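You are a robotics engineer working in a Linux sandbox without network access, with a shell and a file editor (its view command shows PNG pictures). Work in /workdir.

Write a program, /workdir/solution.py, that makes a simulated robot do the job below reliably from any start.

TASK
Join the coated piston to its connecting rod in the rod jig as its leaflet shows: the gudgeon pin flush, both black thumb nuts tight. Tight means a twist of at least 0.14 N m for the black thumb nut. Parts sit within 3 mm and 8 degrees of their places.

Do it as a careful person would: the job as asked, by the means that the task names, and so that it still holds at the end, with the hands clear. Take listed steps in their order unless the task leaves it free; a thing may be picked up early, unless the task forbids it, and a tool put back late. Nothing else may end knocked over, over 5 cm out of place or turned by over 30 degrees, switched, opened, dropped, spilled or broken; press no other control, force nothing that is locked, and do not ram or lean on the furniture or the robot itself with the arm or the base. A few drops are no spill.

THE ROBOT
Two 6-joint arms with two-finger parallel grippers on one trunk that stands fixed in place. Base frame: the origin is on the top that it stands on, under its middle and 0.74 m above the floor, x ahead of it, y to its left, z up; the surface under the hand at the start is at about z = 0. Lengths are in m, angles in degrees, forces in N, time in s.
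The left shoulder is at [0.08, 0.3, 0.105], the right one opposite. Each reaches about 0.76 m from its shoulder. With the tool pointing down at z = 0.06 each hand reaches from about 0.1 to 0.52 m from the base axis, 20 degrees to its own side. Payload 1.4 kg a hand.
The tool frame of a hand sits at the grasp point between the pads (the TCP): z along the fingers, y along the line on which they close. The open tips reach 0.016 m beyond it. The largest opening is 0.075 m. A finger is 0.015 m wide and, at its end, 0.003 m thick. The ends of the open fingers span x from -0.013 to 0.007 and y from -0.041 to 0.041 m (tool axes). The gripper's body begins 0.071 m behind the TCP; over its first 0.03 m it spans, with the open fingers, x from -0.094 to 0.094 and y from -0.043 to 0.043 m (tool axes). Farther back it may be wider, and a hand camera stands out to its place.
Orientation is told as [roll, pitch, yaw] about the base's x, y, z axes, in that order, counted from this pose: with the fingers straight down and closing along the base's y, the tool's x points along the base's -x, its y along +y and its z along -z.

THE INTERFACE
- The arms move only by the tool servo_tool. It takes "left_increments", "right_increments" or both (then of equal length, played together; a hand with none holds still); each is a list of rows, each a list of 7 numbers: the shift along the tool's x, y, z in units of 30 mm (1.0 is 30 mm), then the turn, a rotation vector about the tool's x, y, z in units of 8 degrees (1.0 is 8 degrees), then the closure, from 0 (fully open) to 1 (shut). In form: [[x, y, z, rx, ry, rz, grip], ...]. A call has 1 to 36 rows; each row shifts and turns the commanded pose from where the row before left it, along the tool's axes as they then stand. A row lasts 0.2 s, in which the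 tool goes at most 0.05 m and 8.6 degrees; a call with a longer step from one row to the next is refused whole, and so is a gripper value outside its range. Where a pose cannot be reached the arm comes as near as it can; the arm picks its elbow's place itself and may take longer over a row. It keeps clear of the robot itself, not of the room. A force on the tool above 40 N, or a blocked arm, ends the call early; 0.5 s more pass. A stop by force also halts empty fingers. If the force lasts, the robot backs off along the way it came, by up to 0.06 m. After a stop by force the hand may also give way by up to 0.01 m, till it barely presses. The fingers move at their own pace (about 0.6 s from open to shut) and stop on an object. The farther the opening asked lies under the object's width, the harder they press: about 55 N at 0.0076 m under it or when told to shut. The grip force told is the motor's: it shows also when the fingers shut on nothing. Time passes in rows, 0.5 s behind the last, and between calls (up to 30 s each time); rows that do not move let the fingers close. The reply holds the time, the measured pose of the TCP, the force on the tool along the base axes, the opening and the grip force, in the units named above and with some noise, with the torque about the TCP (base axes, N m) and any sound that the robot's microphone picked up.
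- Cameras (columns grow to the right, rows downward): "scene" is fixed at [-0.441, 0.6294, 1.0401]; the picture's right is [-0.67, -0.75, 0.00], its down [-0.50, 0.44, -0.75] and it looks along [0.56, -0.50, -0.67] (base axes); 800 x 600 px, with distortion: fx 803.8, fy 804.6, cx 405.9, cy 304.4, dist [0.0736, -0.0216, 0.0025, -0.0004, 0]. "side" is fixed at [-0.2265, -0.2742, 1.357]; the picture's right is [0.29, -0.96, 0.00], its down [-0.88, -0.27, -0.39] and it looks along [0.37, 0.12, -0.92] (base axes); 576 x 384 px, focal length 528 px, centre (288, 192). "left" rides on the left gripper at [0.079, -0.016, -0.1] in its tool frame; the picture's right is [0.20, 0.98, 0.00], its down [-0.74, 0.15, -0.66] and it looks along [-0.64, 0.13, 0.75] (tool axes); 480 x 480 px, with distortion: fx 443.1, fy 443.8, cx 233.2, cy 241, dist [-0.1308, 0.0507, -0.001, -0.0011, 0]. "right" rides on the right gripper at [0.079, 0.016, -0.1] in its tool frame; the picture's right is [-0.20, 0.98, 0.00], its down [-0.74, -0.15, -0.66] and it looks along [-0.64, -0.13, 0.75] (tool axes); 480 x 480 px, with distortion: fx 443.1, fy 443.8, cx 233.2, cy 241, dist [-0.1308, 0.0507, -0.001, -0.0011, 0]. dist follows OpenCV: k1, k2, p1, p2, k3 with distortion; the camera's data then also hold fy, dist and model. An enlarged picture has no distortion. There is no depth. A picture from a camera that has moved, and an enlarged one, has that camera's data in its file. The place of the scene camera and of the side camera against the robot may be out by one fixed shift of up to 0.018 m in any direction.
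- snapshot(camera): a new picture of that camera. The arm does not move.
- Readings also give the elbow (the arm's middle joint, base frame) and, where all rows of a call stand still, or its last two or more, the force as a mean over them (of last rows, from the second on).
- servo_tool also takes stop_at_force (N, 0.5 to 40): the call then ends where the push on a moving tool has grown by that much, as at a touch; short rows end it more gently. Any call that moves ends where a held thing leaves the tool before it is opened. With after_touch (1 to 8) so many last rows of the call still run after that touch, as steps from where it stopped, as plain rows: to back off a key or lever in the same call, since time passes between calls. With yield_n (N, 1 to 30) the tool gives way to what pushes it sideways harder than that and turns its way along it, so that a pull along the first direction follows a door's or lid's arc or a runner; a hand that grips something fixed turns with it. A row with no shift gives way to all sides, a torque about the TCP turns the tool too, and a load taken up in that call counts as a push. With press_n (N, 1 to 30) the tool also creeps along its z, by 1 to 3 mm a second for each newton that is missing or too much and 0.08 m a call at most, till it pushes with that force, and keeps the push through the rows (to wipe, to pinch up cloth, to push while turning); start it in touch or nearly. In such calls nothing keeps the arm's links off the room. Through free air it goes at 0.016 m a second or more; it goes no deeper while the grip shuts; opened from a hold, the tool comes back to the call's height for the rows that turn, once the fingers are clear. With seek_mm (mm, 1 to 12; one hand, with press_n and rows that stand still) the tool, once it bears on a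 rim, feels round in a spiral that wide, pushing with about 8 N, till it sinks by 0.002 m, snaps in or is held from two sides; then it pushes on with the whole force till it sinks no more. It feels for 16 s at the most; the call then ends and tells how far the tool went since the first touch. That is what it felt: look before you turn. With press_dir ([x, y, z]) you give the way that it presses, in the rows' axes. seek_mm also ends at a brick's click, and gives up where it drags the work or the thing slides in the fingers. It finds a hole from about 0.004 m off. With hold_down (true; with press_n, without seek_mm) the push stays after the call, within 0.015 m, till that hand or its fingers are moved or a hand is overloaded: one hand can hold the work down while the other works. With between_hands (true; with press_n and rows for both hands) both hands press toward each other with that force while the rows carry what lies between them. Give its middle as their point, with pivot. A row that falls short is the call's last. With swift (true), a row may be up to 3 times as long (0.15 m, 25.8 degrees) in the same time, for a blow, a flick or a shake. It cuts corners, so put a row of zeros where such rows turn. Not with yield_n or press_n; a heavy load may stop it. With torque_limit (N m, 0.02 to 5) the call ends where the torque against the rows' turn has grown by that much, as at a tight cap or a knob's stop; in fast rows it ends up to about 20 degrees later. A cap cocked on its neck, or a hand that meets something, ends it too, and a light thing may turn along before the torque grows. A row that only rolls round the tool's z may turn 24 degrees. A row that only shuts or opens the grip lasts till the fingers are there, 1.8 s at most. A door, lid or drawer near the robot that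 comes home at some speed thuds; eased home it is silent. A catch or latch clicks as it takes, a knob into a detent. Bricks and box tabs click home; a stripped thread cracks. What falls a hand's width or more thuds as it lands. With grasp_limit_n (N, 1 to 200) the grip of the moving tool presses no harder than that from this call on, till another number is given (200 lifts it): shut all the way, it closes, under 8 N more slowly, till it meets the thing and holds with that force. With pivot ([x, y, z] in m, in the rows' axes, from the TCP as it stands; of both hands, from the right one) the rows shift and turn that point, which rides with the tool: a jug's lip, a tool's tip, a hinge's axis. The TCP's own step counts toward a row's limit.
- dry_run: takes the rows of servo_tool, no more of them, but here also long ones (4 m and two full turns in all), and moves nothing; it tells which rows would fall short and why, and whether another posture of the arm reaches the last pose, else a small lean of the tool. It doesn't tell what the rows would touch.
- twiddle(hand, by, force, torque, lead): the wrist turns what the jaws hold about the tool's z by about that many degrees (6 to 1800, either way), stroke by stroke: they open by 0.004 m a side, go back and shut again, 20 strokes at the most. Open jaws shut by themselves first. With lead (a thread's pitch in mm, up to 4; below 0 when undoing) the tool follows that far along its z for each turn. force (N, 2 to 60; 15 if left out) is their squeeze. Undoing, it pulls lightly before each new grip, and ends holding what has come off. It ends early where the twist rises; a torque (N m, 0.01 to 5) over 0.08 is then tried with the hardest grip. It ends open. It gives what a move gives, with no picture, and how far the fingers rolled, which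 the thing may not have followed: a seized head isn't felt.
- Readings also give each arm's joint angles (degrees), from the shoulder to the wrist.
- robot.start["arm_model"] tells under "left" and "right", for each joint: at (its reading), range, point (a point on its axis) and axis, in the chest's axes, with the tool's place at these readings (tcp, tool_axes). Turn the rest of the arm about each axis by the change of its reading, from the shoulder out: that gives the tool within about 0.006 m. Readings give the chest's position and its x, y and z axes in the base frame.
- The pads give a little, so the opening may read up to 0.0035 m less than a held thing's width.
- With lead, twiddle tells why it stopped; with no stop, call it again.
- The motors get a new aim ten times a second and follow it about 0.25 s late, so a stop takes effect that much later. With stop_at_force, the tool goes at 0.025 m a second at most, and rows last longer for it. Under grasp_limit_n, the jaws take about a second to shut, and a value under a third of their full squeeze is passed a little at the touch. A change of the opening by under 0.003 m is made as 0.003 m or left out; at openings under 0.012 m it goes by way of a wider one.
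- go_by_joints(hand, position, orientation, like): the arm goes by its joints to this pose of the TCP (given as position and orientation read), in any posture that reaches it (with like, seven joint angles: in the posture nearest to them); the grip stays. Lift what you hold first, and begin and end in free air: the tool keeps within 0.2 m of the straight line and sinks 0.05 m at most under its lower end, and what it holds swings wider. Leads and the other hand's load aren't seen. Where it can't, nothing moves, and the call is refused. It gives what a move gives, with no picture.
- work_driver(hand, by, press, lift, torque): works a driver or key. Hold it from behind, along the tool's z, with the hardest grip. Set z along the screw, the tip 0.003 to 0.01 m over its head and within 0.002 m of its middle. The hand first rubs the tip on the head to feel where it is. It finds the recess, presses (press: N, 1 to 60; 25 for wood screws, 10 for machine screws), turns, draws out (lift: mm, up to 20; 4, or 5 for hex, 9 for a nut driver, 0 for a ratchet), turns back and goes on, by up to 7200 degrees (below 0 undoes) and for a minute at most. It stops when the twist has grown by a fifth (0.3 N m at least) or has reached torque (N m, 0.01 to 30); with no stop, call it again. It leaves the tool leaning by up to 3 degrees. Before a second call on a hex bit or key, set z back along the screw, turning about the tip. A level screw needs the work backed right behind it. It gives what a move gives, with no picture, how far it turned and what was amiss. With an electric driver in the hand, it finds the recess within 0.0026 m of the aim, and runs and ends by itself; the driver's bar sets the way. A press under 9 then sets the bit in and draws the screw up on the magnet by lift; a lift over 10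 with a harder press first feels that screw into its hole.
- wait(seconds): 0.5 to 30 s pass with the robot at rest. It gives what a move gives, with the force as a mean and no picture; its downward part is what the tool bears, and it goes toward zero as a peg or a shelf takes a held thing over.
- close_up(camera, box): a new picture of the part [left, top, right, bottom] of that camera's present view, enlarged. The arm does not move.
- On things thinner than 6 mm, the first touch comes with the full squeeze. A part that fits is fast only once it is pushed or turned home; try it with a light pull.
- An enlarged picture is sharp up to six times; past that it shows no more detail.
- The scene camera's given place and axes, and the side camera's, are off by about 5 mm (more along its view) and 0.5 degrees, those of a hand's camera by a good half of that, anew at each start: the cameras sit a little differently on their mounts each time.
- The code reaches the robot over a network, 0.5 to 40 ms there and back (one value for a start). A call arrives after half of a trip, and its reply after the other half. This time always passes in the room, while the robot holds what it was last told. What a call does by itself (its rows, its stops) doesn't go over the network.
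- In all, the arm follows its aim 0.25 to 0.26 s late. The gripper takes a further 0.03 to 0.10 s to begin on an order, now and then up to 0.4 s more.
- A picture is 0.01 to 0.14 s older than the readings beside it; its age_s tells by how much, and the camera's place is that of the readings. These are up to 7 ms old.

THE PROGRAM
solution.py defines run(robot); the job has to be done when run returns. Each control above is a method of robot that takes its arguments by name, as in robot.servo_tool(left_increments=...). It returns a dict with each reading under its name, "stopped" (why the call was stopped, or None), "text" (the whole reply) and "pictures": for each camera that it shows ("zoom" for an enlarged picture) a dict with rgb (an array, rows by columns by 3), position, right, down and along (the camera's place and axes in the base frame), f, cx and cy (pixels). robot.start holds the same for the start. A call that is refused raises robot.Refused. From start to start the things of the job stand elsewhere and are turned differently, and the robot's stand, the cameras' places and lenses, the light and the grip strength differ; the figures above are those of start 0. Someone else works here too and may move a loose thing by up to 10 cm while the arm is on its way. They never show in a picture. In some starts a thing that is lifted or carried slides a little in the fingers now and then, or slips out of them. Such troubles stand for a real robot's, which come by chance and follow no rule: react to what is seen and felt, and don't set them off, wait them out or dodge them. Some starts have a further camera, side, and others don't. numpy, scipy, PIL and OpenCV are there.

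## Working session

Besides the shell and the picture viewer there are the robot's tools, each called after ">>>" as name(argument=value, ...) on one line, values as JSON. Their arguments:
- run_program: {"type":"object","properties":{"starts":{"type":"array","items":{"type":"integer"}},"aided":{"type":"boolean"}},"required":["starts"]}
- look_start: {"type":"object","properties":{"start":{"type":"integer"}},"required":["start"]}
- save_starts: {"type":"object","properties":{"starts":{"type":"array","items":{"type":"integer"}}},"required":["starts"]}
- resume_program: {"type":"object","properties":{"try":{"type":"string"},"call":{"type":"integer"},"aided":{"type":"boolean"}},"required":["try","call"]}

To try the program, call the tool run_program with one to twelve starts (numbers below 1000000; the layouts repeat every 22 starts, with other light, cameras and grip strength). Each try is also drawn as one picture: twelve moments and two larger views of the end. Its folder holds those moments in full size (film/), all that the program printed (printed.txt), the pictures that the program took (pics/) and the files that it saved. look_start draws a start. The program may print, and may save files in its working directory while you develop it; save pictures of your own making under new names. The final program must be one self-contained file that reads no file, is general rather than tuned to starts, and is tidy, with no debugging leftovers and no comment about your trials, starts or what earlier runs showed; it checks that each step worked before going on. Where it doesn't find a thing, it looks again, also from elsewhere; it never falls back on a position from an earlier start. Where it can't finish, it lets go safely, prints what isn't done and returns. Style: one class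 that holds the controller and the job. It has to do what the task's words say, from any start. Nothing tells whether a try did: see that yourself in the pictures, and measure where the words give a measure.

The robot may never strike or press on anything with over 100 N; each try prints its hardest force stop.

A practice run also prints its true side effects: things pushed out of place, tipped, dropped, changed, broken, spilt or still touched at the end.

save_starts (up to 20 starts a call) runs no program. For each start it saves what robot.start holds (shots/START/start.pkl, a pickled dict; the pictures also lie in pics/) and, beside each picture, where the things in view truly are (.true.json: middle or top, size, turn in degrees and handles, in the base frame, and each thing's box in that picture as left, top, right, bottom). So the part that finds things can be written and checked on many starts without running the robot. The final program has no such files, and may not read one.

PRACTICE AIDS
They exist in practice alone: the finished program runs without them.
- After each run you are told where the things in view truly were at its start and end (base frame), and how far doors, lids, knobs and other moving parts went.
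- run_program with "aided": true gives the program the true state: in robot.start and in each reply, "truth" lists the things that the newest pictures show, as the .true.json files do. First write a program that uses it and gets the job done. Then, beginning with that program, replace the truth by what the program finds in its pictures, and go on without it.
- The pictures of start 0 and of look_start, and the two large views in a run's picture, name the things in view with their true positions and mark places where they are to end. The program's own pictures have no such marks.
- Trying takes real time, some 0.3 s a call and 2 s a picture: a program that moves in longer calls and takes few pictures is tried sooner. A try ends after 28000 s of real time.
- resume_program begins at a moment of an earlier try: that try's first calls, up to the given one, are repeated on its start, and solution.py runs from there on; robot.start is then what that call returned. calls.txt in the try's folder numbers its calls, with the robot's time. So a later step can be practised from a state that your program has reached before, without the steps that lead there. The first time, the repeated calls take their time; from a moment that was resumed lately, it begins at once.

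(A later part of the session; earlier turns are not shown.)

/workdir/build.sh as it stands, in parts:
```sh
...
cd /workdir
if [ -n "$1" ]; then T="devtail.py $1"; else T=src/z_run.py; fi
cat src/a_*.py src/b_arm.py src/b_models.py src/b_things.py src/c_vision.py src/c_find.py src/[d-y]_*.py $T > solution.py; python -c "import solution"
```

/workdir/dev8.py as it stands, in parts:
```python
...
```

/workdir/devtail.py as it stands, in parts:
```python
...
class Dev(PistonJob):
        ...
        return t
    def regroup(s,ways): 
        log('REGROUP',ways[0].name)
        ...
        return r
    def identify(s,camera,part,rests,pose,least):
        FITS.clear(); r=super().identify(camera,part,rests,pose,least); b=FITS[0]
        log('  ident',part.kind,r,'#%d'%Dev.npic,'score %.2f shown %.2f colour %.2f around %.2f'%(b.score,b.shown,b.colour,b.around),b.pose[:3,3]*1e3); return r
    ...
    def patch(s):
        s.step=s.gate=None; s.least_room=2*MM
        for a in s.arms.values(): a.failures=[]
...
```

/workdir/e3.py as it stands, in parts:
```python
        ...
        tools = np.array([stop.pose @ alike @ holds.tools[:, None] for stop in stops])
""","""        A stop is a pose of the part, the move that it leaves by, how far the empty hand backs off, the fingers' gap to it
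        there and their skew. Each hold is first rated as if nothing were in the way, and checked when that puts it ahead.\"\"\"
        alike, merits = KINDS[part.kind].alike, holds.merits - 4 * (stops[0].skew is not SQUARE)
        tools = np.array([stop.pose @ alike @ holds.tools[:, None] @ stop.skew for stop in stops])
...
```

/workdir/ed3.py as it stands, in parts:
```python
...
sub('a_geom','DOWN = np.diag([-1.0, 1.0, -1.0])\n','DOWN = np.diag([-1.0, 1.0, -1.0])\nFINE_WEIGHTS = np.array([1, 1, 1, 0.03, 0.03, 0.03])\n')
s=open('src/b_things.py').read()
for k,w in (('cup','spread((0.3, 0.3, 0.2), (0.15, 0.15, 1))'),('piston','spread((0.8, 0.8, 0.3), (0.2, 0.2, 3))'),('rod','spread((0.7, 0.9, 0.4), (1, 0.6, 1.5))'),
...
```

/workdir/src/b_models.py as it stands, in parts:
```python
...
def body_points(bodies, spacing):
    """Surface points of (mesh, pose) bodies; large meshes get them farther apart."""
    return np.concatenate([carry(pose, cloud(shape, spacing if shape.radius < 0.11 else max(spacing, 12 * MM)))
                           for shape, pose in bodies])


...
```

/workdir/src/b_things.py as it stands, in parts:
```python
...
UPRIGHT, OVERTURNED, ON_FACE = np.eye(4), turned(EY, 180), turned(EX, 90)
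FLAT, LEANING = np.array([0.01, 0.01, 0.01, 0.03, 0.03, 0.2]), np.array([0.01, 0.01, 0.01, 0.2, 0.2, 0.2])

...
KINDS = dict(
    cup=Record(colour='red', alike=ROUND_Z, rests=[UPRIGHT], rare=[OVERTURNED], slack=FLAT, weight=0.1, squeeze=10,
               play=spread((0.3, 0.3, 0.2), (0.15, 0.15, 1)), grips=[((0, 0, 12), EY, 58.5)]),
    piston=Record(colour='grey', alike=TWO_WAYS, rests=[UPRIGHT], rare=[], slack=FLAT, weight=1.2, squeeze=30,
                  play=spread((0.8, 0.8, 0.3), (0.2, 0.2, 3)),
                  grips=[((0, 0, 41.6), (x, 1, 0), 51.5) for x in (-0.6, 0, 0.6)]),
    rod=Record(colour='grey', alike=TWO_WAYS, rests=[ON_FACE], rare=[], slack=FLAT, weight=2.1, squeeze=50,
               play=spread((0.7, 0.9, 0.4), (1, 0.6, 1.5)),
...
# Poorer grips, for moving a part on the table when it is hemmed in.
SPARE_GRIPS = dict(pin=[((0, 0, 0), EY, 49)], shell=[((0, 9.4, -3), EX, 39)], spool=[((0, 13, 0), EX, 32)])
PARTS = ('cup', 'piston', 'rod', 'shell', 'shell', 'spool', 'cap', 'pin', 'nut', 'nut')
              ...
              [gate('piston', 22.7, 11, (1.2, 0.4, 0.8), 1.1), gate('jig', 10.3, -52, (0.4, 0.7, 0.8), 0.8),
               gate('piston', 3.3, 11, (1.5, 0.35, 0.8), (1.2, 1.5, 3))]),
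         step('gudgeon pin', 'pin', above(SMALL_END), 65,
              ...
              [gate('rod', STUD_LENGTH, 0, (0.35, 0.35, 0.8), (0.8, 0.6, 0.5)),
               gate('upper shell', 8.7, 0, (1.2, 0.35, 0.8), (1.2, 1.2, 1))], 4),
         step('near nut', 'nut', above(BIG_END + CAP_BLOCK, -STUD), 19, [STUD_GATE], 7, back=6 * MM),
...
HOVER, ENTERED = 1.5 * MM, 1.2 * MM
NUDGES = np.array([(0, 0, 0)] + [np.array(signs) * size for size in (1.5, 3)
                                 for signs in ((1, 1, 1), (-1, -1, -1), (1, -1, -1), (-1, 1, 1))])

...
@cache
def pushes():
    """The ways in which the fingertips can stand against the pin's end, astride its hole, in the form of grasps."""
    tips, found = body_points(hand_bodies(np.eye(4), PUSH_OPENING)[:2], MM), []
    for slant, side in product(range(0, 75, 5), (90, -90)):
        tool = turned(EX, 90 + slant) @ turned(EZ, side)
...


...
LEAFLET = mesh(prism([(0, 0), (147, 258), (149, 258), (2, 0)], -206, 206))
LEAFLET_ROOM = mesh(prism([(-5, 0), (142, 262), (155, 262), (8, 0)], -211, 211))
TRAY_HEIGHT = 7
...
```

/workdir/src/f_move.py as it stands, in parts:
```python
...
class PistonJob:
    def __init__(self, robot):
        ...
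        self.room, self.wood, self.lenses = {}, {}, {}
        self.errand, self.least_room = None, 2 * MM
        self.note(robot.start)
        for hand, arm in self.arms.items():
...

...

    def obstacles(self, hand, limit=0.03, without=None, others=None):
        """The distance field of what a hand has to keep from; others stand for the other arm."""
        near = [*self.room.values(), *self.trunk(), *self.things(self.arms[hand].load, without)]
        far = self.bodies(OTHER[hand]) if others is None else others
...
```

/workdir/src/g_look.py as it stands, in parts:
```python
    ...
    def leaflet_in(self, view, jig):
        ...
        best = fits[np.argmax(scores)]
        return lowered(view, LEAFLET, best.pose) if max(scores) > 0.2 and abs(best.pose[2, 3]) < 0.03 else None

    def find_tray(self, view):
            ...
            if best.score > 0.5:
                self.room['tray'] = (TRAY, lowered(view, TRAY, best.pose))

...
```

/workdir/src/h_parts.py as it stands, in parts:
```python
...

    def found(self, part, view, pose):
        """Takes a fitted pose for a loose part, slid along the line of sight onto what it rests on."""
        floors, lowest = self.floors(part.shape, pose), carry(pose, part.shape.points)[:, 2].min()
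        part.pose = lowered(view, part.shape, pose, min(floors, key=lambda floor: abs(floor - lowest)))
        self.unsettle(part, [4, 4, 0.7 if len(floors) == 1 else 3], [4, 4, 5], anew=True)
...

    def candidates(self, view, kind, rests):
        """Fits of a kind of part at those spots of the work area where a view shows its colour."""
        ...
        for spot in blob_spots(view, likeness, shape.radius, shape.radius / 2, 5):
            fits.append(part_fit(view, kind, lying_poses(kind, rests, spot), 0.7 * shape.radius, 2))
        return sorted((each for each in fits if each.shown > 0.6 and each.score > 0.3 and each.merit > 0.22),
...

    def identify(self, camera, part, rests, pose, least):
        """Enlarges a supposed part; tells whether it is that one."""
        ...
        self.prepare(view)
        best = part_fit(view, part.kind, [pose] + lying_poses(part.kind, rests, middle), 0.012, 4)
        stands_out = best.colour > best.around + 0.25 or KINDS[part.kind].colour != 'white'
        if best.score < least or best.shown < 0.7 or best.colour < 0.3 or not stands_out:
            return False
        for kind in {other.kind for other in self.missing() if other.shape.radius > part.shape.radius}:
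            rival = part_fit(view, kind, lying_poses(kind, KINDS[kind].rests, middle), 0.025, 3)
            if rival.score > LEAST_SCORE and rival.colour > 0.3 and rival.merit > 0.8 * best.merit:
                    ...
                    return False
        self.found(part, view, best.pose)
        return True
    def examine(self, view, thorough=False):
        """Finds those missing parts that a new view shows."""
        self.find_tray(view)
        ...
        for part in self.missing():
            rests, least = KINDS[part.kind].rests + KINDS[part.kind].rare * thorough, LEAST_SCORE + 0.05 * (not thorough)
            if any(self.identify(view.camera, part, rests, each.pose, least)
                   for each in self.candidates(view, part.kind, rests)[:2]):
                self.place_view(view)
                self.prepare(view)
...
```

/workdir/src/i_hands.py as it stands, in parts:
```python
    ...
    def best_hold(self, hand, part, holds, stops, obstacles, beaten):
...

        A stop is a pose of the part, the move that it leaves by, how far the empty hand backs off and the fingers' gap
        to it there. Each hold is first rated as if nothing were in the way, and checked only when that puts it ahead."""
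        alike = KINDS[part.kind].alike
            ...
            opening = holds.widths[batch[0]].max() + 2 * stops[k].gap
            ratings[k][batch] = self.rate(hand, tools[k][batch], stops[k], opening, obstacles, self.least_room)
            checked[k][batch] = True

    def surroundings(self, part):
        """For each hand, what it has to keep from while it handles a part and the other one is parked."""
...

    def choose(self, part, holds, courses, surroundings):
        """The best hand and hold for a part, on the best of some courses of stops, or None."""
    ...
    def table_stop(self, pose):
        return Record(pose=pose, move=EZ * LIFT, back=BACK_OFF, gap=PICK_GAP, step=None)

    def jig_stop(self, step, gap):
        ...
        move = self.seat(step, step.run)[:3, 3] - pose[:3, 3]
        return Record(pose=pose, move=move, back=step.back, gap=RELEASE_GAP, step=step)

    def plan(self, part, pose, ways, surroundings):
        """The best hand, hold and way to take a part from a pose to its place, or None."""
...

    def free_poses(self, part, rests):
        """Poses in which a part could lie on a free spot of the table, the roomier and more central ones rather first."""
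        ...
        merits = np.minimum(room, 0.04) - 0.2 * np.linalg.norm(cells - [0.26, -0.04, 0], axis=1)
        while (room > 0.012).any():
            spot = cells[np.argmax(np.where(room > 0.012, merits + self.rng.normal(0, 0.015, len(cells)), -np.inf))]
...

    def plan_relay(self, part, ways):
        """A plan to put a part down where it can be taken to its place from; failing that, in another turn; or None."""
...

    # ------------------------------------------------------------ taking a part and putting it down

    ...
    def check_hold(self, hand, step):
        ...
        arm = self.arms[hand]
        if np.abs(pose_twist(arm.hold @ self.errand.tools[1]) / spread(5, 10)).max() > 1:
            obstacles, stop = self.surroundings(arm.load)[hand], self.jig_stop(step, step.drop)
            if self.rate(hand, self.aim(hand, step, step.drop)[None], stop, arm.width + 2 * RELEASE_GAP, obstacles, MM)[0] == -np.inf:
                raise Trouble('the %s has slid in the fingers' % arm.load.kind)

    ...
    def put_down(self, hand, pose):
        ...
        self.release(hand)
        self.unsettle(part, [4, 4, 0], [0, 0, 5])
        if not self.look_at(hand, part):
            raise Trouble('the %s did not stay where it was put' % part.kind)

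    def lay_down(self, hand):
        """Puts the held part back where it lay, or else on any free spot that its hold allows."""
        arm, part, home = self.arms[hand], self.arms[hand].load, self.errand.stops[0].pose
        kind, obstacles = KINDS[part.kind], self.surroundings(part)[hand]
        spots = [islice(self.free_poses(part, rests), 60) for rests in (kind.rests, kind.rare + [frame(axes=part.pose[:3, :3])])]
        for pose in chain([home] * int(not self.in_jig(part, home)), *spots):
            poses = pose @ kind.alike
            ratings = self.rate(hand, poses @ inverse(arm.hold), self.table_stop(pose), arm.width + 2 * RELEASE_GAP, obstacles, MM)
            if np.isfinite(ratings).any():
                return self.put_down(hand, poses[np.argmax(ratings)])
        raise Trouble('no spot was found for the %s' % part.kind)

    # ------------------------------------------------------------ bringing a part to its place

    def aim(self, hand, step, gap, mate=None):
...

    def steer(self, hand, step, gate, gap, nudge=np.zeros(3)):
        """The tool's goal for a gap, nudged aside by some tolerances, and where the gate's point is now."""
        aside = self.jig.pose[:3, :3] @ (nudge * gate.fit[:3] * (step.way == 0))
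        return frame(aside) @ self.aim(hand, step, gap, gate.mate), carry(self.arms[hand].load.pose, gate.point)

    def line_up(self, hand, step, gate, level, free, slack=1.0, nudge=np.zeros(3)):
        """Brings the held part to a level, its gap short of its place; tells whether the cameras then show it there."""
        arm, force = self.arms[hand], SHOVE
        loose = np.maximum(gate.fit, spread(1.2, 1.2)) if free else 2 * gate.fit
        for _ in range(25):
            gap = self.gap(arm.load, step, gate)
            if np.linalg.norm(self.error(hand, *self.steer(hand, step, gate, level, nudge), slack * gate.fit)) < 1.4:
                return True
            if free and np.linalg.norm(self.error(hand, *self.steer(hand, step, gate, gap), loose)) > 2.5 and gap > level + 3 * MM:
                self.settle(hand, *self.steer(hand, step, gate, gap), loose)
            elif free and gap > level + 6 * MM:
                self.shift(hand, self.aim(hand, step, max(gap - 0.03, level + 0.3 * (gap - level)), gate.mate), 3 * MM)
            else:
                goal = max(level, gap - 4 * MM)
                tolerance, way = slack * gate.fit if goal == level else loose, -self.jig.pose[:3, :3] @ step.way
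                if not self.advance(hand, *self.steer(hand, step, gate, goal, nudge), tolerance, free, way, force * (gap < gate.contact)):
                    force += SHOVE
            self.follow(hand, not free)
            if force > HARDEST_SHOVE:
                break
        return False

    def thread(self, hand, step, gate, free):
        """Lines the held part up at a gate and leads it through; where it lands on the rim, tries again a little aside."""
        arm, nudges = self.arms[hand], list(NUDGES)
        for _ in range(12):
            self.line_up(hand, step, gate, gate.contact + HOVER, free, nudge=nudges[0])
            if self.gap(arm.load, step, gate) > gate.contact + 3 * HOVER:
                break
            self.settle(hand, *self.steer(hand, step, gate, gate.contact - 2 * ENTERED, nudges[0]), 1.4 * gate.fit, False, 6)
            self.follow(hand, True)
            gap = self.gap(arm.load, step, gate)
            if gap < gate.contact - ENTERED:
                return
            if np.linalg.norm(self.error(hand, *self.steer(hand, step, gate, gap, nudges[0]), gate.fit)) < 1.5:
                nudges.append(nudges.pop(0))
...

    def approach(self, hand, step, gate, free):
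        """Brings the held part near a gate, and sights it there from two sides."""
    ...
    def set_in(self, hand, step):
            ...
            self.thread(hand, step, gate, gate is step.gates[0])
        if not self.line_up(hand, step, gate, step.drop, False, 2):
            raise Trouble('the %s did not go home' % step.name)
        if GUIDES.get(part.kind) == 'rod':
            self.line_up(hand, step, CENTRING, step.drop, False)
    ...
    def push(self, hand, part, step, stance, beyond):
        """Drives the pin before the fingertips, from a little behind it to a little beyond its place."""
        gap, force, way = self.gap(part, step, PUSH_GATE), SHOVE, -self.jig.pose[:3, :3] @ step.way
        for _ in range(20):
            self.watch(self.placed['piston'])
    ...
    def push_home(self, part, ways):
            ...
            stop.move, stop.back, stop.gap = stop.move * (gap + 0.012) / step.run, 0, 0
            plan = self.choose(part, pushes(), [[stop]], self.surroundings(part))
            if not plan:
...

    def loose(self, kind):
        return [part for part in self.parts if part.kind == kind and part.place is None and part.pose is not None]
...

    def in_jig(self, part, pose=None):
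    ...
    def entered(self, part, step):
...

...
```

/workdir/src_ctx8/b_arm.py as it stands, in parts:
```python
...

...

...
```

```bash
cd /workdir && grep -h "TROUBLE the\|TROUBLE no" runs/02[4-7]_start*/log.txt | sort | uniq -c | sort -rn; grep -l "not in the hand" runs/*/log.txt; cat t43.py; sed -n 100,157p src/c_find.py
```

```text
      9 TROUBLE no way was found to take the cup
      6 TROUBLE the pin could not be pushed flush
      5 TROUBLE no way was found to take the gudgeon pin
      4 TROUBLE the hand was held up on its way to the rod
      4 TROUBLE no way was found to take the rod
      3 TROUBLE the rod did not go in
      3 TROUBLE the piston is not where it was
      3 TROUBLE the nut has slid in the fingers
      3 TROUBLE the near nut does not sit right
      3 TROUBLE the gudgeon pin did not go home
      3 TROUBLE the cap did not go home
      2 TROUBLE the spool is not in the hand
      2 TROUBLE the rod is not in the hand
      2 TROUBLE the cup has slid in the fingers
      2 TROUBLE the cup did not go in
      1 TROUBLE the spool is not where it was
      1 TROUBLE the shell is not where it was
      1 TROUBLE the rod does not sit right
      1 TROUBLE the pin was lost from sight
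      1 TROUBLE the pin is not where it was
      1 TROUBLE the pin is not in the hand
      1 TROUBLE the pin has slid in the fingers
      1 TROUBLE the nut is not in the hand
      1 TROUBLE the hand was held up on its way to the pin
      1 TROUBLE the hand was held up on its way to the cup
      1 TROUBLE the gudgeon pin did not go in
      1 TROUBLE the far nut does not sit right
      1 TROUBLE the cup was lost from sight
      1 TROUBLE the cap is not in the hand
      1 TROUBLE the cap did not go in
runs/025_start4/log.txt
runs/026_start1/log.txt
runs/026_start5/log.txt
runs/026_start6/log.txt
runs/026_start7/log.txt
from off import *
for st in map(int,sys.argv[2:]):
    j=ck(int(sys.argv[1]),st,'survey'); 
    for a in j.arms.values(): a.read=PARKED.copy()
    if j.room["leaflet"][0] is LEAFLET: j.room["leaflet"]=(LEAFLET_ROOM,j.room["leaflet"][1])
    for ways in STEPS:
        t=time.time(); parts=j.loose(ways[0].kind); ps=[p for p in (j.plan(q,q.pose,ways,j.surroundings(q)) for q in parts) if p]; tag=''
        if not ps: ps=[p for p in (j.plan_relay(q,ways) for q in parts) if p]; tag='RELAY'
        p=max(ps,key=lambda p:p.rating) if ps else None
        print(st,ways[0].name,tag,p and (p.hand,round(p.rating,1),[int(angle_between((s.pose@g)[:3,2],-EZ)) for s,g in zip(p.stops,p.tools)],(p.tools[1][:3,3]*1e3).round().tolist()),'%.0fs'%(time.time()-t))
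        q=p.part if p else parts[0]; 
        if q.kind=='pin':
          for step in ways:
            stop=j.jig_stop(step,3*MM); stop.move,stop.back,stop.gap=stop.move*.032/step.run,0,0
            p=j.choose(q,pushes(),[[stop]],j.surroundings(q)); print('  push',step.way,p and (p.hand,round(p.rating,1),p.tools[0][:3,2],p.tools[0][:3,1]))
        q.pose=j.seat(ways[0]); q.place=ways[0].place; j.placed[ways[0].name]=q

def locate(view, shape, pose, screens, prior, slack, rng):
    """Fits a shape whose pose has a covariance, starting from as many guesses as some slack calls for."""
    pivot = frame(carry(pose, shape.middle))
    scale = pixels_per_metre(view, pivot[:3, 3])
    shift, turn = slack[:3].max(), np.linalg.norm(slack[3:]) * shape.radius
    starts = [np.eye(4)]
    if max(shift, turn) * scale > 3:
        twists = [np.zeros(6), *rng.multivariate_normal(np.zeros(6), prior, int(min(turn * scale, 40)))]
        poses = [pivot @ twist_pose(twist) @ inverse(pivot) @ pose for twist in twists]
        starts += [each.pose @ inverse(pose) for each in search(view, shape, poses, screens, 2 * slack, 3 * shift, 4)[:2]]
    fits = [fit([view], [(shape, pose)], screens, pivot, prior, (7, 4, 3), start, 4) for start in starts]
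    return max(fits, key=lambda each: each.score - 0.002 * each.twist @ np.linalg.solve(prior, each.twist))


def colour_match(view, likeness, shape, pose, known):
    """Of a shape in a view: the share that shows, how much it has a colour, and how much its surroundings have."""
    inside = silhouette(view, [(shape, pose)])
    around = widened(inside, 5 * MM * pixels_per_metre(view, carry(pose, shape.middle))) & ~widened(inside, 1.5)
    spots = project(view, carry(pose, shape.points))
    framed = ((spots > 0) & (spots < view.size)).all(1).mean()
    shown = inside & ~known
    return (framed * shown.sum() / (inside.sum() + 1), likeness[shown].sum() / (shown.sum() + 1),
            likeness[around & ~known].sum() / (around.sum() + 1))


def lying_poses(kind, rests, spot):
    """The poses, unlike each other, that a part can have at a spot of the table."""
    poses = []
    for rest in rests:
        spins = np.isclose((rest @ KINDS[kind].alike @ inverse(rest))[:, 2, 2], 1).sum()
        poses += [on_table(SHAPES[kind], turned(EZ, yaw) @ rest, spot) for yaw in range(0, 360 // spins, 15)]
    return poses


def lowered(view, shape, pose, floor=0.0):
    """Slides a part along the line of sight till it touches a floor."""
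    ray = carry(pose, shape.middle) - view.pose[:3, 3]
    return frame(ray / ray[2] * (floor - carry(pose, shape.points)[:, 2].min())) @ pose


def part_fit(view, kind, poses, reach, keep):
    """The best fit of a kind of part to a prepared view, with how much of it shows and how its colour agrees."""
    shape, likeness = SHAPES[kind], view.colours[KINDS[kind].colour]
    fits = search(view, shape, poses, [], KINDS[kind].slack, reach, keep)
    for result in fits:
        result.shown, result.colour, result.around = colour_match(view, likeness, shape, result.pose, view.known)
        usual = max(((rest @ KINDS[kind].alike)[:, 2, :3] @ result.pose[2, :3]).max() for rest in KINDS[kind].rests) > 0.8
        result.merit = result.score * np.sqrt(result.shown) * (result.colour - result.around + 0.3) * (0.8 + 0.2 * usual)
    return max(fits, key=lambda each: each.merit)


def standing_out(view, scale):
    """How much each pixel differs in brightness from those about 15 mm round it."""
    light = cv2.resize(view.rgb.mean(2).astype(np.uint8), None, fx=500 / scale, fy=500 / scale, interpolation=cv2.INTER_AREA)
    usual = cv2.resize(cv2.medianBlur(light, 17), view.rgb.shape[1::-1])
    differs = ramp(np.abs(hues(view)[..., 2] - np.log(usual + 8.0)), 0.06, 0.16).astype(np.float32)
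    return cv2.morphologyEx(differs, cv2.MORPH_CLOSE, np.ones((int(scale * 4 * MM) | 1,) * 2))
```

```bash
cd /workdir && for f in runs/025_start4 runs/026_start{1,5,6,7}; do echo == $f; grep -n -B4 -A3 "not in the hand" $f/log.txt | cut -c1-130; done 2>/dev/null | head -90
```

```text
== runs/025_start4
147-  settle True 5 3.9 -> [-0.38 -0.23  0.79 |-0.28 -0.30 -0.15] F [1.0, -1.8, -3.0]
148-  #120 l [ 0.36  0.17 13.40 | 0.49  0.30  0.27]  jig 68/417 0.4 rod 63/507 0.2
149-  #121 r [ 0.34  0.18 13.40 | 0.16  0.22  0.09]  jig 69/627 0.2 cup 64/32 1.3 pis 62/238 0.1 rod 65/539 0.5
150- watcher True az -140 el 26 d 227
151:TROUBLE the rod is not in the hand
152-REGROUP rod
153-  grip left 67.6 -> 67.5 0.0
154- watcher True az -99 el 53 d 181
== runs/026_start1
120-  settle False 1 9.1 -> [-0.41  0.45 -7.10 |-0.51  0.72 -0.20] F [-7.2, 2.5, 0.6]
121-  #92 l   rod 56/546 1.1
122-  settle False 1 8.1 -> [-0.87  0.08 -8.10 |-0.38  1.00 -0.22] F [-5.5, 1.4, 2.1]
123-  grip left 0.0 -> 0.0 41.6
124:TROUBLE the rod is not in the hand
125-REGROUP rod
126-  grip left 67.5 -> 67.0 0.1
127-  ident rod True #94 score 0.60 shown 1.00 colour 0.80 around 0.01 [319.08 108.43   8.02]
== runs/026_start5
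457-  settle False 1 30.3 -> [-9.10 13.82 -22.81 | 5.28  3.63 -0.15] F [-2.0, 7.1, 17.7]
458-  #297 r   spo 73/278 2.3
459-  settle False 1 29.5 -> [-8.57 12.80 -23.87 | 5.75  3.88 -0.31] F [-4.2, 7.3, 16.9]
460-  grip right 0.0 -> 0.0 21.0
461:TROUBLE the spool is not in the hand
462-REGROUP journal
463-  grip right 36.8 -> 37.1 0.0
464-  ident spool False #299 score 0.68 shown 0.68 colour 0.97 around 0.00 [ 138.27 -422.33   16.45]
--
473-  settle False 2 36.0 -> [-19.00 16.84 -23.03 | 7.05  5.07 -2.52] F [-0.1, 2.3, 3.1]
474-  #305 r   spo 71/326 2.6
475-  settle False 2 32.8 -> [-16.07 12.02 -25.26 | 6.74  4.81 -2.27] F [0.3, 2.6, 1.5]
476-  grip right 0.0 -> 0.0 42.8
477:TROUBLE the spool is not in the hand
478-REGROUP journal
479-  grip right 36.8 -> 37.1 0.1
480-  ident spool True #308 score 0.73 shown 1.00 colour 0.99 around 0.00 [ 141.21 -422.89   18.91]
--
588-  settle False 1 7.7 -> [-2.79  3.52 -4.89 | 0.52  0.58 -0.30] F [-2.6, -3.7, 5.7]
589-  #363 r   jig 67/600 2.0 cap* 47/108 5.8
590-  settle False 1 11.2 -> [-6.36  3.22 -11.69 | 0.63  1.46  0.48] F [1.2, -2.9, 11.5]
591-  grip right 0.0 -> 0.0 43.1
592:TROUBLE the cap is not in the hand
593-REGROUP cap
594-  grip right 21.9 -> 22.0 0.0
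595-  ident cap True #366 score 0.65 shown 1.00 colour 0.81 around 0.18 [ 167.68 -314.38   -0.51]
== runs/026_start6
756-  settle False 1 17.8 -> [-0.75 -6.02 -15.61 |-3.38 -0.11 -0.16] F [2.2, -9.8, 13.9]
757-  #413 r   jig 58/526 1.4 nut 80/229 0.8
758-  settle False 1 17.5 -> [-1.32 -7.06 -15.74 |-4.01  0.14 -0.27] F [0.2, -9.7, 12.9]
759-  grip right 0.0 -> 0.0 31.6
760:TROUBLE the nut is not in the hand
761-REGROUP far nut
762-  grip right 26.0 -> 25.8 0.1
763-  ident nut True #415 score 0.66 shown 1.00 colour 0.55 around 0.03 [ 345.75 -157.65   -2.7 ]
== runs/026_start7
209-  #145 r   pin 46/202 3.2
210-  settle True 0 0.4 -> [-0.29 -0.18 -0.13 | 0.11 -0.10 -0.13] F [0.5, 1.4, -0.5]
211-  grip right 0.0 -> 15.2 32.8
212-  #146 r   pin 55/191 7.1
213:TROUBLE the pin is not in the hand
214-REGROUP gudgeon pin
215-  grip right 22.2 -> 22.0 0.1
216- watcher True az -110 el 22 d 260
```

```bash
cd /workdir && cp -r src src_ctx9 && cat sub.py
cat > ed7.py <<'E'
from sub import *
H='src/i_hands.py'
sub('src/b_models.py',"cloud(shape, spacing if shape.radius < 0.11 else max(spacing, 12 * MM)))\n                           for shape, pose in bodies])",
 "cloud(shape, max(spacing, min(shape.radius / 50, 12 * MM)))) for shape, pose in bodies])")
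sub('src/b_things.py',"prism([(-5, 0), (142, 262), (155, 262), (8, 0)], -211, 211)","prism([(-8, 0), (139, 262), (155, 262), (8, 0)], -213, 213)")
sub('src/b_arm.py',"BACK_OFF, LIFT, PICK_GAP, RELEASE_GAP = np.array([45, 40, 5, 3]) * MM\n","BACK_OFF, LIFT, PICK_GAP, RELEASE_GAP = np.array([45, 40, 5, 3]) * MM\nROOMS = np.array([2, 1.2, 0.7]) * MM\n")
sub('src/f_move.py',"        self.errand, self.least_room = None, 2 * MM\n","        self.errand = None\n")
sub('src/f_move.py',"def obstacles(self, hand, limit=0.03, without=None, others=None):","def obstacles(self, hand, limit=0.03, without=(), others=None):")
sub('src/f_move.py',"self.things(self.arms[hand].load, without)]","self.things(self.arms[hand].load, *without)]")
sub(H,"stops[k], opening, obstacles, self.least_room)","stops[k], opening, obstacles, stops[k].room)")
sub(H,"""        A stop is a pose of the part, the move that it leaves by, how far the empty hand backs off and the fingers' gap
        to it there. Each hold is first rated as if nothing were in the way, and checked only when that puts it ahead.\"\"\"""",
"""        A stop is a pose of the part, the move that it leaves by, how far the empty hand backs off, the fingers' gap to
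        the part and the room that they need. Each hold is first rated as if nothing were in the way, and checked only
        when that puts it ahead.\"\"\"""")
cut(H,"    def surroundings(self, part):","    def choose(",'''    def surroundings(self, *without):
        """For each hand, what it has to keep from, but for some parts, while the other one is parked."""
        return {hand: self.obstacles(hand, 7 * MM, without, arm_bodies(other, self.arms[other].base, PARKED, WIDEST))
                for hand, other in OTHER.items()}

''')
sub(H,"back=BACK_OFF, gap=PICK_GAP, step=None)","back=BACK_OFF, gap=PICK_GAP, room=ROOMS[0], step=None)")
sub(H,"back=step.back, gap=RELEASE_GAP, step=step)","back=step.back, gap=RELEASE_GAP, room=ROOMS[0], step=step)")
cut(H,"    def plan(self, part, pose, ways","    def free_poses(",'''    def plan(self, part, start, goals, surroundings):
        """The best hand, hold and way to take a part from one stop to any of some in the jig, or None."""
        return self.choose(part, setting_grasps(part.kind), [[start, goal] for goal in goals], surroundings)

''')
sub(H,"        while (room > 0.012).any():","        while rests and (room > 0.012).any():")
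cut(H,"    def plan_relay(","    # ------------------------------------------------------------ taking a part",'''    def plan_relay(self, part, start, goals):
        """A plan to put a part down where it can be taken to a goal from; failing that, in another turn, or at all."""
        kind, surroundings, options = KINDS[part.kind], self.surroundings(part), []
        for k, pose in enumerate(islice(self.free_poses(part, kind.rests + kind.rare), 120)):
            onward = self.plan(part, self.table_stop(pose), goals, surroundings)
            if onward or k > (80 if angle_between(pose[2, :3], part.pose[2, :3]) > 45 else 110):
                leg = self.choose(part, grasps(part.kind, True), [[start, self.table_stop(pose)]], surroundings)
                options += [(leg.rating + (2 * onward.rating if onward else 0), k, leg)] if leg else []
            if len(options) > 4:
                break
        return max(options)[2] if options else None

    def open_up(self, part, holds, stops):
        """The best plan for getting to one of some stops, or None.

        Loose parts that are in the way are moved aside first. Where it is tight even so, the stops ask for less room."""
        courses = [[stop] for stop in stops]
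        for room in ROOMS:
            for stop in stops:
                stop.room = room
            for _ in range(4):
                others = [each for each in self.loose() if each is not part and not self.in_jig(each)]
                free = self.choose(part, holds, courses, self.surroundings(part, *others))
                plan = free and self.choose(part, holds, courses, self.surroundings(part))
                if not free or (plan and plan.rating > free.rating - 2.5) or not self.move_aside(others, free):
                    break
            if plan:
                return plan
        return None

    def move_aside(self, parts, plan):
        """Moves that one of some parts away which lies nearest to the hand in a plan; tells whether there was a way to."""
        stop, errand = plan.stops[0], self.errand
        tools = [frame(share * stop.move) @ stop.pose @ plan.tools[0] for share in (0, 1)]
        distances = cKDTree(body_points([body for tool in tools for body in hand_bodies(tool, plan.width)], 6 * MM)).query
        part = min(parts, key=lambda each: distances(carry(each.pose, each.shape.points))[0].min())
        for rests in (KINDS[part.kind].rests, KINDS[part.kind].rare):
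            poses = (pose for pose in islice(self.free_poses(part, rests), 200) if distances(pose[:3, 3])[0] > 0.1)
            courses = [[self.table_stop(part.pose), self.table_stop(pose)] for pose in islice(poses, 12)]
            leg = self.choose(part, grasps(part.kind, True), courses, self.surroundings(part))
            if leg:
                self.pick(leg)
                self.put_down(leg.hand, leg.stops[1].pose)
                self.errand = errand
                return True
        return False

''')
sub(H,"/ spread(5, 10)).max() > 1:","/ spread(2.5, 5)).max() > 1:")
sub(H,"""            if self.rate(hand, self.aim(hand, step, step.drop)[None], stop, arm.width + 2 * RELEASE_GAP, obstacles, MM)[0] == -np.inf:
""","""            tools = self.aim(hand, step, step.drop)[None]
            if self.rate(hand, tools, stop, arm.width + 2 * RELEASE_GAP, obstacles, 0.6 * MM)[0] == -np.inf:
""")
sub(H,"""        self.unsettle(part, [4, 4, 0], [0, 0, 5])
        if not self.look_at""","""        self.found(part, part.pose, carry(part.pose, part.shape.middle) + EZ)
        if not self.look_at""")
cut(H,"    def lay_down(","    # ------------------------------------------------------------ bringing",'''    def lay_down(self, hand):
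        """Puts the held part back where it lay, or else on a free spot, as gently as its hold allows."""
        arm, part, home = self.arms[hand], self.arms[hand].load, self.errand.stops[0].pose
        kind, obstacles, held = KINDS[part.kind], self.surroundings(part)[hand], [frame(axes=part.pose[:3, :3])]
        options = [(kind.rests, 0), (kind.rests, 5), (kind.rare, 0), (kind.rests, 15), (held, 0)]
        spots = (frame(EZ * height * MM) @ pose for rests, height in options for pose in islice(self.free_poses(part, rests), 40))
        for pose in chain([] if self.in_jig(part, home) else [home], spots):
            poses = pose @ kind.alike
            ratings = self.rate(hand, poses @ inverse(arm.hold), self.table_stop(pose), arm.width + 2 * RELEASE_GAP, obstacles, MM)
            if np.isfinite(ratings).any():
                return self.put_down(hand, poses[np.argmax(ratings)])
        raise Trouble('no spot was found for the %s' % part.kind)

''')
cut(H,"    def steer(","    def approach(",'''    def steer(self, hand, step, gate, gap, nudge=np.zeros(3)):
        """The tool's goal for a gap, nudged aside where the fit is close, and where the gate's point is now."""
        aside = self.jig.pose[:3, :3] @ (nudge * gate.fit[:3] * (gate.fit[:3] < 0.75 * MM))
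        return frame(aside) @ self.aim(hand, step, gap, gate.mate), carry(self.arms[hand].load.pose, gate.point)

    def inward(self, step):
        return -self.jig.pose[:3, :3] @ step.way

    def line_up(self, hand, step, gate, level, free, slack=1.0, nudge=np.zeros(3)):
        """Brings the held part to a level, its gap short of its place, and lines it up there as well as the arm can.

        Where a part sticks that is no longer in free air, it is eased off, lined up and pushed on harder."""
        def off(gap, tolerance):
            return np.linalg.norm(self.error(hand, *self.steer(hand, step, gate, gap, nudge), tolerance))

        part, force, tries = self.arms[hand].load, SHOVE, 0
        loose = np.maximum(gate.fit, spread(1.2, 1.2)) if free else 2 * gate.fit
        for _ in range(25):
            gap = self.gap(part, step, gate)
            tries += abs(gap - level) < HOVER
            if off(level, slack * gate.fit) < 1.4 or tries > (7 if free else 3) or force > HARDEST_SHOVE:
                return
            if (gap < gate.contact or not free) and off(gap, np.maximum(2 * loose, spread(5, 5))) > 1:
                raise Trouble('the %s has jammed' % step.name)
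            if free and off(gap, loose) > 2.5 and gap > level + 3 * MM:
                self.settle(hand, *self.steer(hand, step, gate, gap), loose)
            elif free and gap > level + 6 * MM:
                self.shift(hand, self.aim(hand, step, max(gap - 0.03, level + 0.3 * (gap - level)), gate.mate), 3 * MM)
            else:
                goal = self.steer(hand, step, gate, max(level, gap - 4 * MM), nudge)
                tolerance = slack * gate.fit if gap < level + 4 * MM else loose
                if not self.advance(hand, *goal, tolerance, free, self.inward(step), force * (not free)):
                    force += SHOVE
                    self.settle(hand, *self.steer(hand, step, gate, gap + HOVER, nudge), gate.fit, False, 8)
            self.follow(hand, not free)

    def thread(self, hand, step, gate, free):
        """Lines the held part up at a gate and leads it through; where it lands on the rim, tries again a little aside."""
        part = self.arms[hand].load
        for nudge in NUDGES:
            self.line_up(hand, step, gate, gate.contact + HOVER, free, nudge=nudge)
            if self.gap(part, step, gate) > gate.contact + 3 * HOVER:
                break
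            for force in [0] if free else [0, 2 * SHOVE]:
                goal = self.steer(hand, step, gate, gate.contact - 2 * ENTERED, nudge)
                self.advance(hand, *goal, 1.4 * gate.fit, False, self.inward(step), force)
                self.follow(hand, True)
                if self.gap(part, step, gate) < gate.contact - ENTERED:
                    return
            self.check_hold(hand, step)
        raise Trouble('the %s did not go in' % step.name)

''')
sub(H,"""        if not self.line_up(hand, step, gate, step.drop, False, 2):
            raise""","""        self.line_up(hand, step, gate, step.drop, False, 2)
        if self.gap(part, step, gate) > step.drop + 2 * HOVER:
            raise""")
sub(H,"SHOVE, -self.jig.pose[:3, :3] @ step.way\n        for _ in range(20)","SHOVE, self.inward(step)\n        for _ in range(20)")
sub(H,"plan = self.choose(part, pushes(), [[stop]], self.surroundings(part))","plan = self.open_up(part, pushes(), [stop])")
cut(H,"    def loose(","    def in_jig(",'''    def loose(self, kind=None):
        return [part for part in self.parts if kind in (None, part.kind) and part.place is None and part.pose is not None]

    def plan_pick(self, parts, goals):
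        """A plan to take one of some parts to a goal, or else by way of the table, or None."""
        plans = [self.plan(part, self.table_stop(part.pose), goals, self.surroundings(part)) for part in parts]
        for part in parts:
            start = self.table_stop(part.pose)
            if not any(plans) and self.open_up(part, grasps(part.kind, True), [start]):
                plans = [self.plan(part, start, goals, self.surroundings(part)) or self.plan_relay(part, start, goals)]
        return max(filter(None, plans), key=lambda plan: plan.rating, default=None)

    def fetch(self, ways):
        """Takes a part for a step in a hold that it can be set in with; one that lies in the jig comes first."""
        kind, goals = ways[0].kind, [self.jig_stop(step, step.drop) for step in ways]
        if any(part.kind == kind for part in self.missing()):
            raise Trouble('a %s was not found' % kind)
        parts = [part for part in self.loose(kind) if self.in_jig(part)] or self.loose(kind)
        if self.open_up(parts[0], setting_grasps(kind), goals):
            for plan in islice(iter(lambda: self.plan_pick(parts, goals), None), 4):
                self.pick(plan)
                if plan.stops[1].step:
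                    return plan
                self.put_down(plan.hand, plan.stops[1].pose)
        raise Trouble('no way was found to take the %s' % ways[0].name)

''')
sub(H,"""            part, step = begun[0]
""","""            part, step = begun[0]
            self.errand = Record(part=part, stops=[], tools=[])
""")
sub(H,"np.clip(gap, 0, step.drop + 12 * MM) * (part.kind == 'pin'))","np.clip(gap, 0, 40 * MM) * (part.kind == 'pin'))")
cut(H,"        errand, self.errand = self.errand, None\n","        if not (inside and",'''        errand = self.errand
        if not errand or errand.part.place is not None:
            return self.recover()
        for stop, tool in zip(errand.stops, errand.tools):
            self.arms[errand.hand].failures.append(stop.pose @ tool)
        part, last = errand.part, errand.last if errand.part.pose is None else errand.part.pose
        self.errand = Record(part=part, last=last, stops=[], tools=[])
        inside, part.pose = self.in_jig(part, last), None
''')
sub(H,"        self.least_room = 2 * MM\n        for arm in self.arms.values():\n            arm.failures = []\n","        self.errand = None\n        for arm in self.arms.values():\n            arm.failures = []\n")
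T='src/b_things.py'
sub(T,"""NUDGES = np.array([(0, 0, 0)] + [np.array(signs) * size for size in (1.5, 3)
                                 for signs in ((1, 1, 1), (-1, -1, -1), (1, -1, -1), (-1, 1, 1))])""",
"""NUDGES = [np.array(signs) * size for size in (1.5, 3)
          for signs in ((0, 0, 0), (0, 0, 0), (1, 1, 1), (-1, -1, -1), (1, -1, -1), (-1, 1, 1))]""")
sub(T,"gate('piston', 3.3, 11, (1.5, 0.35, 0.8), (1.2, 1.5, 3))","gate('piston', 3.3, 11, (2.5, 0.35, 0.8), (1, 1.5, 2))")
sub(T,"gate('upper shell', 8.7, 0, (1.2, 0.35, 0.8), (1.2, 1.2, 1))","gate('upper shell', 8.7, 0, (0.8, 0.35, 0.8), (1.2, 1, 1))")
sub(T,"""

@cache
def pushes():""","""

def setting_grasps(kind):
    return NUT_GRASPS if kind == 'nut' else grasps(kind)


@cache
def pushes():""")
P='src/h_parts.py'
sub(P,'''    def found(self, part, view, pose):
        """Takes a fitted pose for a loose part, slid along the line of sight onto what it rests on."""''','''    def found(self, part, pose, eye):
        """Takes a pose for a loose part, slid along the line from an eye onto what it rests on."""''')
sub(P,"lowered(view, part.shape, pose, min(","lowered(eye, part.shape, pose, min(")
sub(P,"self.found(part, view, best.pose)","self.found(part, best.pose, view.pose[:3, 3])")
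sub('src/c_find.py','''def lowered(view, shape, pose, floor=0.0):
    """Slides a part along the line of sight till it touches a floor."""
    ray = carry(pose, shape.middle) - view.pose[:3, 3]''','''def lowered(eye, shape, pose, floor=0.0):
    """Slides a part along the line from an eye till it touches a floor."""
    ray = carry(pose, shape.middle) - eye''')
sub('src/g_look.py',"lowered(view, LEAFLET,","lowered(view.pose[:3, 3], LEAFLET,")
sub('src/g_look.py',"lowered(view, TRAY,","lowered(view.pose[:3, 3], TRAY,")
E
python ed7.py && grep -n "least_room\|lowered(" src/*.py | cut -c1-140; grep -n "class Record" -A6 src/a_geom.py; grep -n "Record" src/a_geom.py | head -3
```

```text
def sub(f,a,b):
    f='/workdir/'+(f if '.' in f else 'src/'+f+'.py'); s=open(f).read(); assert s.count(a)>=1,(f,a); open(f,'w').write(s.replace(a,b))
def cut(f,a,b,new):
    f='/workdir/'+(f if '.' in f else 'src/'+f+'.py'); s=open(f).read(); i=s.index(a); j=s.index(b,i+1) if b else len(s); open(f,'w').write(s[:i]+new+s[j:])
src/c_find.py:135:def lowered(eye, shape, pose, floor=0.0):
src/g_look.py:197:        return lowered(view.pose[:3, 3], LEAFLET, best.pose) if max(scores) > 0.2 and abs(best.pose[2, 3]) < 0.03 else Non
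src/g_look.py:204:                self.room['tray'] = (TRAY, lowered(view.pose[:3, 3], TRAY, best.pose))
src/h_parts.py:32:        part.pose = lowered(eye, part.shape, pose, min(floors, key=lambda floor: abs(floor - lowest)))
3:from types import SimpleNamespace as Record
181:    return Record(gloss=gloss, points=points, faces=faces, normals=normals, areas=areas, edges=edges[keep], sides=sides[keep],
```

```bash
cd /workdir && cat > ed8.py <<'E'
from sub import *
P='src/h_parts.py'
sub(P,"def candidates(self, view, kind, rests):","def candidates(self, view, kind, quest):")
sub(P,"part_fit(view, kind, lying_poses(kind, rests, spot), 0.7 * shape.radius, 2)","part_fit(view, kind, lying_poses(kind, quest.rests, spot), quest.slack, 0.7 * shape.radius, 2)")
sub(P,"def identify(self, camera, part, rests, pose, least):","def identify(self, camera, part, quest, pose):")
sub(P,"[pose] + lying_poses(part.kind, rests, middle), 0.012, 4)","[pose] + lying_poses(part.kind, quest.rests, middle), quest.slack, 0.012, 4)")
sub(P,"best.score < least or","best.score < quest.least or")
sub(P,"lying_poses(kind, KINDS[kind].rests, middle), 0.025, 3)","lying_poses(kind, KINDS[kind].rests, middle), KINDS[kind].slack, 0.025, 3)")
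sub(P,'''        """Finds those missing parts that a new view shows."""''','''        """Finds those missing parts that a new view shows; a thorough look allows for any way in which they may lie."""''')
cut(P,"            rests, least = KINDS","                self.place_view(view)",'''            kind = KINDS[part.kind]
            quest = Record(rests=kind.rests, slack=kind.slack, least=LEAST_SCORE + 0.05)
            if thorough:
                quest = Record(rests=kind.rests + kind.rare, slack=LEANING, least=LEAST_SCORE)
            if any(self.identify(view.camera, part, quest, each.pose) for each in self.candidates(view, part.kind, quest)[:2]):
''')
sub('src/c_find.py',"def part_fit(view, kind, poses, reach, keep):","def part_fit(view, kind, poses, slack, reach, keep):")
sub('src/c_find.py',"[], KINDS[kind].slack, reach, keep)","[], slack, reach, keep)")
sub('devtail.py',"def identify(s,camera,part,rests,pose,least):\n        FITS.clear(); r=super().identify(camera,part,rests,pose,least)","def identify(s,camera,part,*a):\n        FITS.clear(); r=super().identify(camera,part,*a)")
sub('devtail.py',"s.step=s.gate=None; s.least_room=2*MM","s.step=s.gate=None")
sub('devtail.py',"    def regroup(s,ways): ","""    def move_aside(s,parts,plan):
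        log('ASIDE for',plan.part.kind); r=super().move_aside(parts,plan); log('aside',r); return r
    def open_up(s,part,holds,stops):
        t=time.process_time(); r=super().open_up(part,holds,stops); log(' open_up',part.kind,r and '%s %.1f'%(r.hand,r.rating),'room %.1f'%(stops[0].room*1e3),'%.0fs'%(time.process_time()-t)); return r
    def regroup(s,ways): """)
T='src/b_things.py'
sub(T,"rests=[UPRIGHT], rare=[OVERTURNED], slack=FLAT, weight=0.1","rests=[UPRIGHT], rare=[OVERTURNED, ON_FACE], slack=FLAT, weight=0.1")
sub(T,"rests=[UPRIGHT], rare=[], slack=FLAT, weight=1.2","rests=[UPRIGHT], rare=[OVERTURNED, *ON_SKIRT], slack=FLAT, weight=1.2")
sub(T,"rests=[ON_FACE], rare=[], slack","rests=[ON_FACE], rare=ON_EDGE, slack")
sub(T,"FLAT, LEANING = ","ON_SKIRT, ON_EDGE = [ON_FACE @ turned(EZ, roll) for roll in range(0, 180, 30)], [turned(EY, 65), turned(EY, 90)]\nFLAT, LEANING = ")
sub(T,"SPARE_GRIPS = dict(pin=","SPARE_GRIPS = dict(cup=[((0, 0, 4), EY, 58.5)], piston=[((0, 0, z), rotation(roll * DEG * EZ) @ EY, 51.5) for z in (5, 30) for roll in range(0, 180, 30)], rod=[((24, 0, 67), EY, 15.5)], cap=[((0, 0, 8), EX, 74)], pin=")
E
python ed8.py && ./build.sh dev8.py && cat > t73.py <<'E'
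from off import *
j=ck(27,0,'survey')
for a in j.arms.values(): a.read=PARKED.copy()
def nomove(*a): return False
j.move_aside=nomove
only=sys.argv[1:]
for ways in STEPS:
    kind=ways[0].kind; q=j.loose(kind)[0]; K=KINDS[kind]
    if kind in only:
      for n,rest in enumerate(K.rests+K.rare):
        if n<len(K.rests) and kind!='shell': continue
        keep=q.pose; q.pose=next(j.free_poses(q,[rest])); goals=[j.jig_stop(s,s.drop) for s in ways]; out=[]; t=time.time()
        for k in range(4):
            p=j.plan_pick([q],goals)
            if not p: out.append('NONE'); break
            out.append('%s %.1f %s'%(p.hand,p.rating,[int(angle_between((s.pose@g)[:3,2],-EZ)) for s,g in zip(p.stops,p.tools)]))
            if p.stops[1].step: out.append('OK'); break
            q.pose=p.stops[1].pose; out.append('up=%s'%q.pose[2,:3].round(1))
        print('>>',ways[0].name,n,rest[2,:3].round(1),out,'%.0fs'%(time.time()-t),flush=True); q.pose=keep
    q.pose=j.seat(ways[0]); q.place=ways[0].place; j.placed[ways[0].name]=q
E
(timeout 560 python t73.py cup piston rod | grep ">>" > o1.txt &) ; timeout 560 python t73.py pin shell spool cap nut | grep ">>" > o2.txt; cat o1.txt o2.txt
```

```text
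>> gudgeon pin 1 [0. 1. 0.] ['left 19.2 [40, 50]', 'OK'] 4s
>> lower shell 0 [0. 0. 1.] ['right 19.6 [15, 15]', 'OK'] 1s
>> lower shell 1 [-0.  0. -1.] ['left 21.9 [0, 0]', 'up=[-0.  0. -1.]', 'left 21.9 [0, 0]', 'up=[-0.  0. -1.]', 'left 22.1 [0, 0]', 'up=[-0.  0. -1.]', 'left 22.1 [0, 0]', 'up=[-0.  0. -1.]'] 149s
>> lower shell 2 [0. 1. 0.] ['left 18.0 [0, 0]', 'up=[0. 1. 0.]', 'left 9.6 [40, 50]', 'up=[0. 0. 1.]', 'right 19.8 [15, 15]', 'OK'] 90s
>> journal 1 [0. 1. 0.] ['left 15.2 [45, 45]', 'up=[0. 0. 1.]', 'right 21.7 [0, 20]', 'OK'] 30s
>> upper shell 0 [0. 0. 1.] ['left 11.3 [40, 50]', 'up=[0. 1. 0.]', 'left 13.3 [45, 45]', 'up=[0. 0. 1.]', 'left 12.4 [45, 45]', 'up=[0. 1. 0.]', 'right 13.5 [5, 5]', 'up=[0. 1. 0.]'] 95s
>> upper shell 1 [-0.  0. -1.] ['right 14.5 [20, 20]', 'OK'] 1s
>> upper shell 2 [0. 1. 0.] ['right 18.0 [0, 0]', 'up=[0. 1. 0.]', 'right 18.0 [0, 0]', 'up=[0. 1. 0.]', 'left 17.8 [0, 0]', 'up=[0. 1. 0.]', 'right 18.0 [0, 0]', 'up=[0. 1. 0.]'] 113s
```

```bash
cd /workdir && sed -n 1,75p src/a_geom.py
```

```text
from functools import cache
from itertools import chain, islice, product
from types import SimpleNamespace as Record

import cv2
import numpy as np
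from scipy.linalg import block_diag
from scipy.ndimage import maximum_filter
from scipy.sparse.csgraph import dijkstra
from scipy.spatial import ConvexHull, cKDTree
from scipy.spatial.transform import Rotation

MM = 1e-3
DEG = np.pi / 180
EX, EY, EZ = np.eye(3)
DOWN = np.diag([-1.0, 1.0, -1.0])
FINE_WEIGHTS = np.array([1, 1, 1, 0.03, 0.03, 0.03])


# ---------------------------------------------------------------- poses

def rotation(vector):
    return cv2.Rodrigues(np.asarray(vector, float))[0]


def rotation_vector(matrix):
    return Rotation.from_matrix(matrix[:3, :3]).as_rotvec()


def frame(position=(0, 0, 0), axes=None):
    pose = np.eye(4)
    pose[:3, 3] = position
    if axes is not None:
        pose[:3, :3] = axes
    return pose


def turned(axis, degrees):
    return frame(axes=rotation(np.asarray(axis) * degrees * DEG))


def inverse(pose):
    return np.linalg.inv(pose)


def carry(pose, points):
    if pose.ndim == 2:
        return np.asarray(points) @ pose[:3, :3].T + pose[:3, 3]
    return points @ pose[..., :3, :3].swapaxes(-1, -2) + pose[..., None, :3, 3]


def twist_pose(twist):
    return frame(twist[:3], rotation(twist[3:]))


def pose_twist(pose):
    return np.r_[pose[:3, 3], rotation_vector(pose)]


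def spread(millimetres, degrees):
    return np.r_[np.ones(3) * millimetres * MM, np.ones(3) * degrees * DEG]


def twist_effects(pose, point):
    """How a point moves and turns in the room for a twist in the axes of a pose."""
    axes = pose[:3, :3].T
    return np.r_[np.c_[axes, 0 * axes], np.c_[np.cross(axes, point - pose[:3, 3]), axes]].T


def gap_at(point, pose, goal):
    """The shift of a point, and the turn, that take a pose to a goal."""
    return pose_twist(frame(-point) @ goal @ inverse(pose) @ frame(point))


def square_root(covariance):
```

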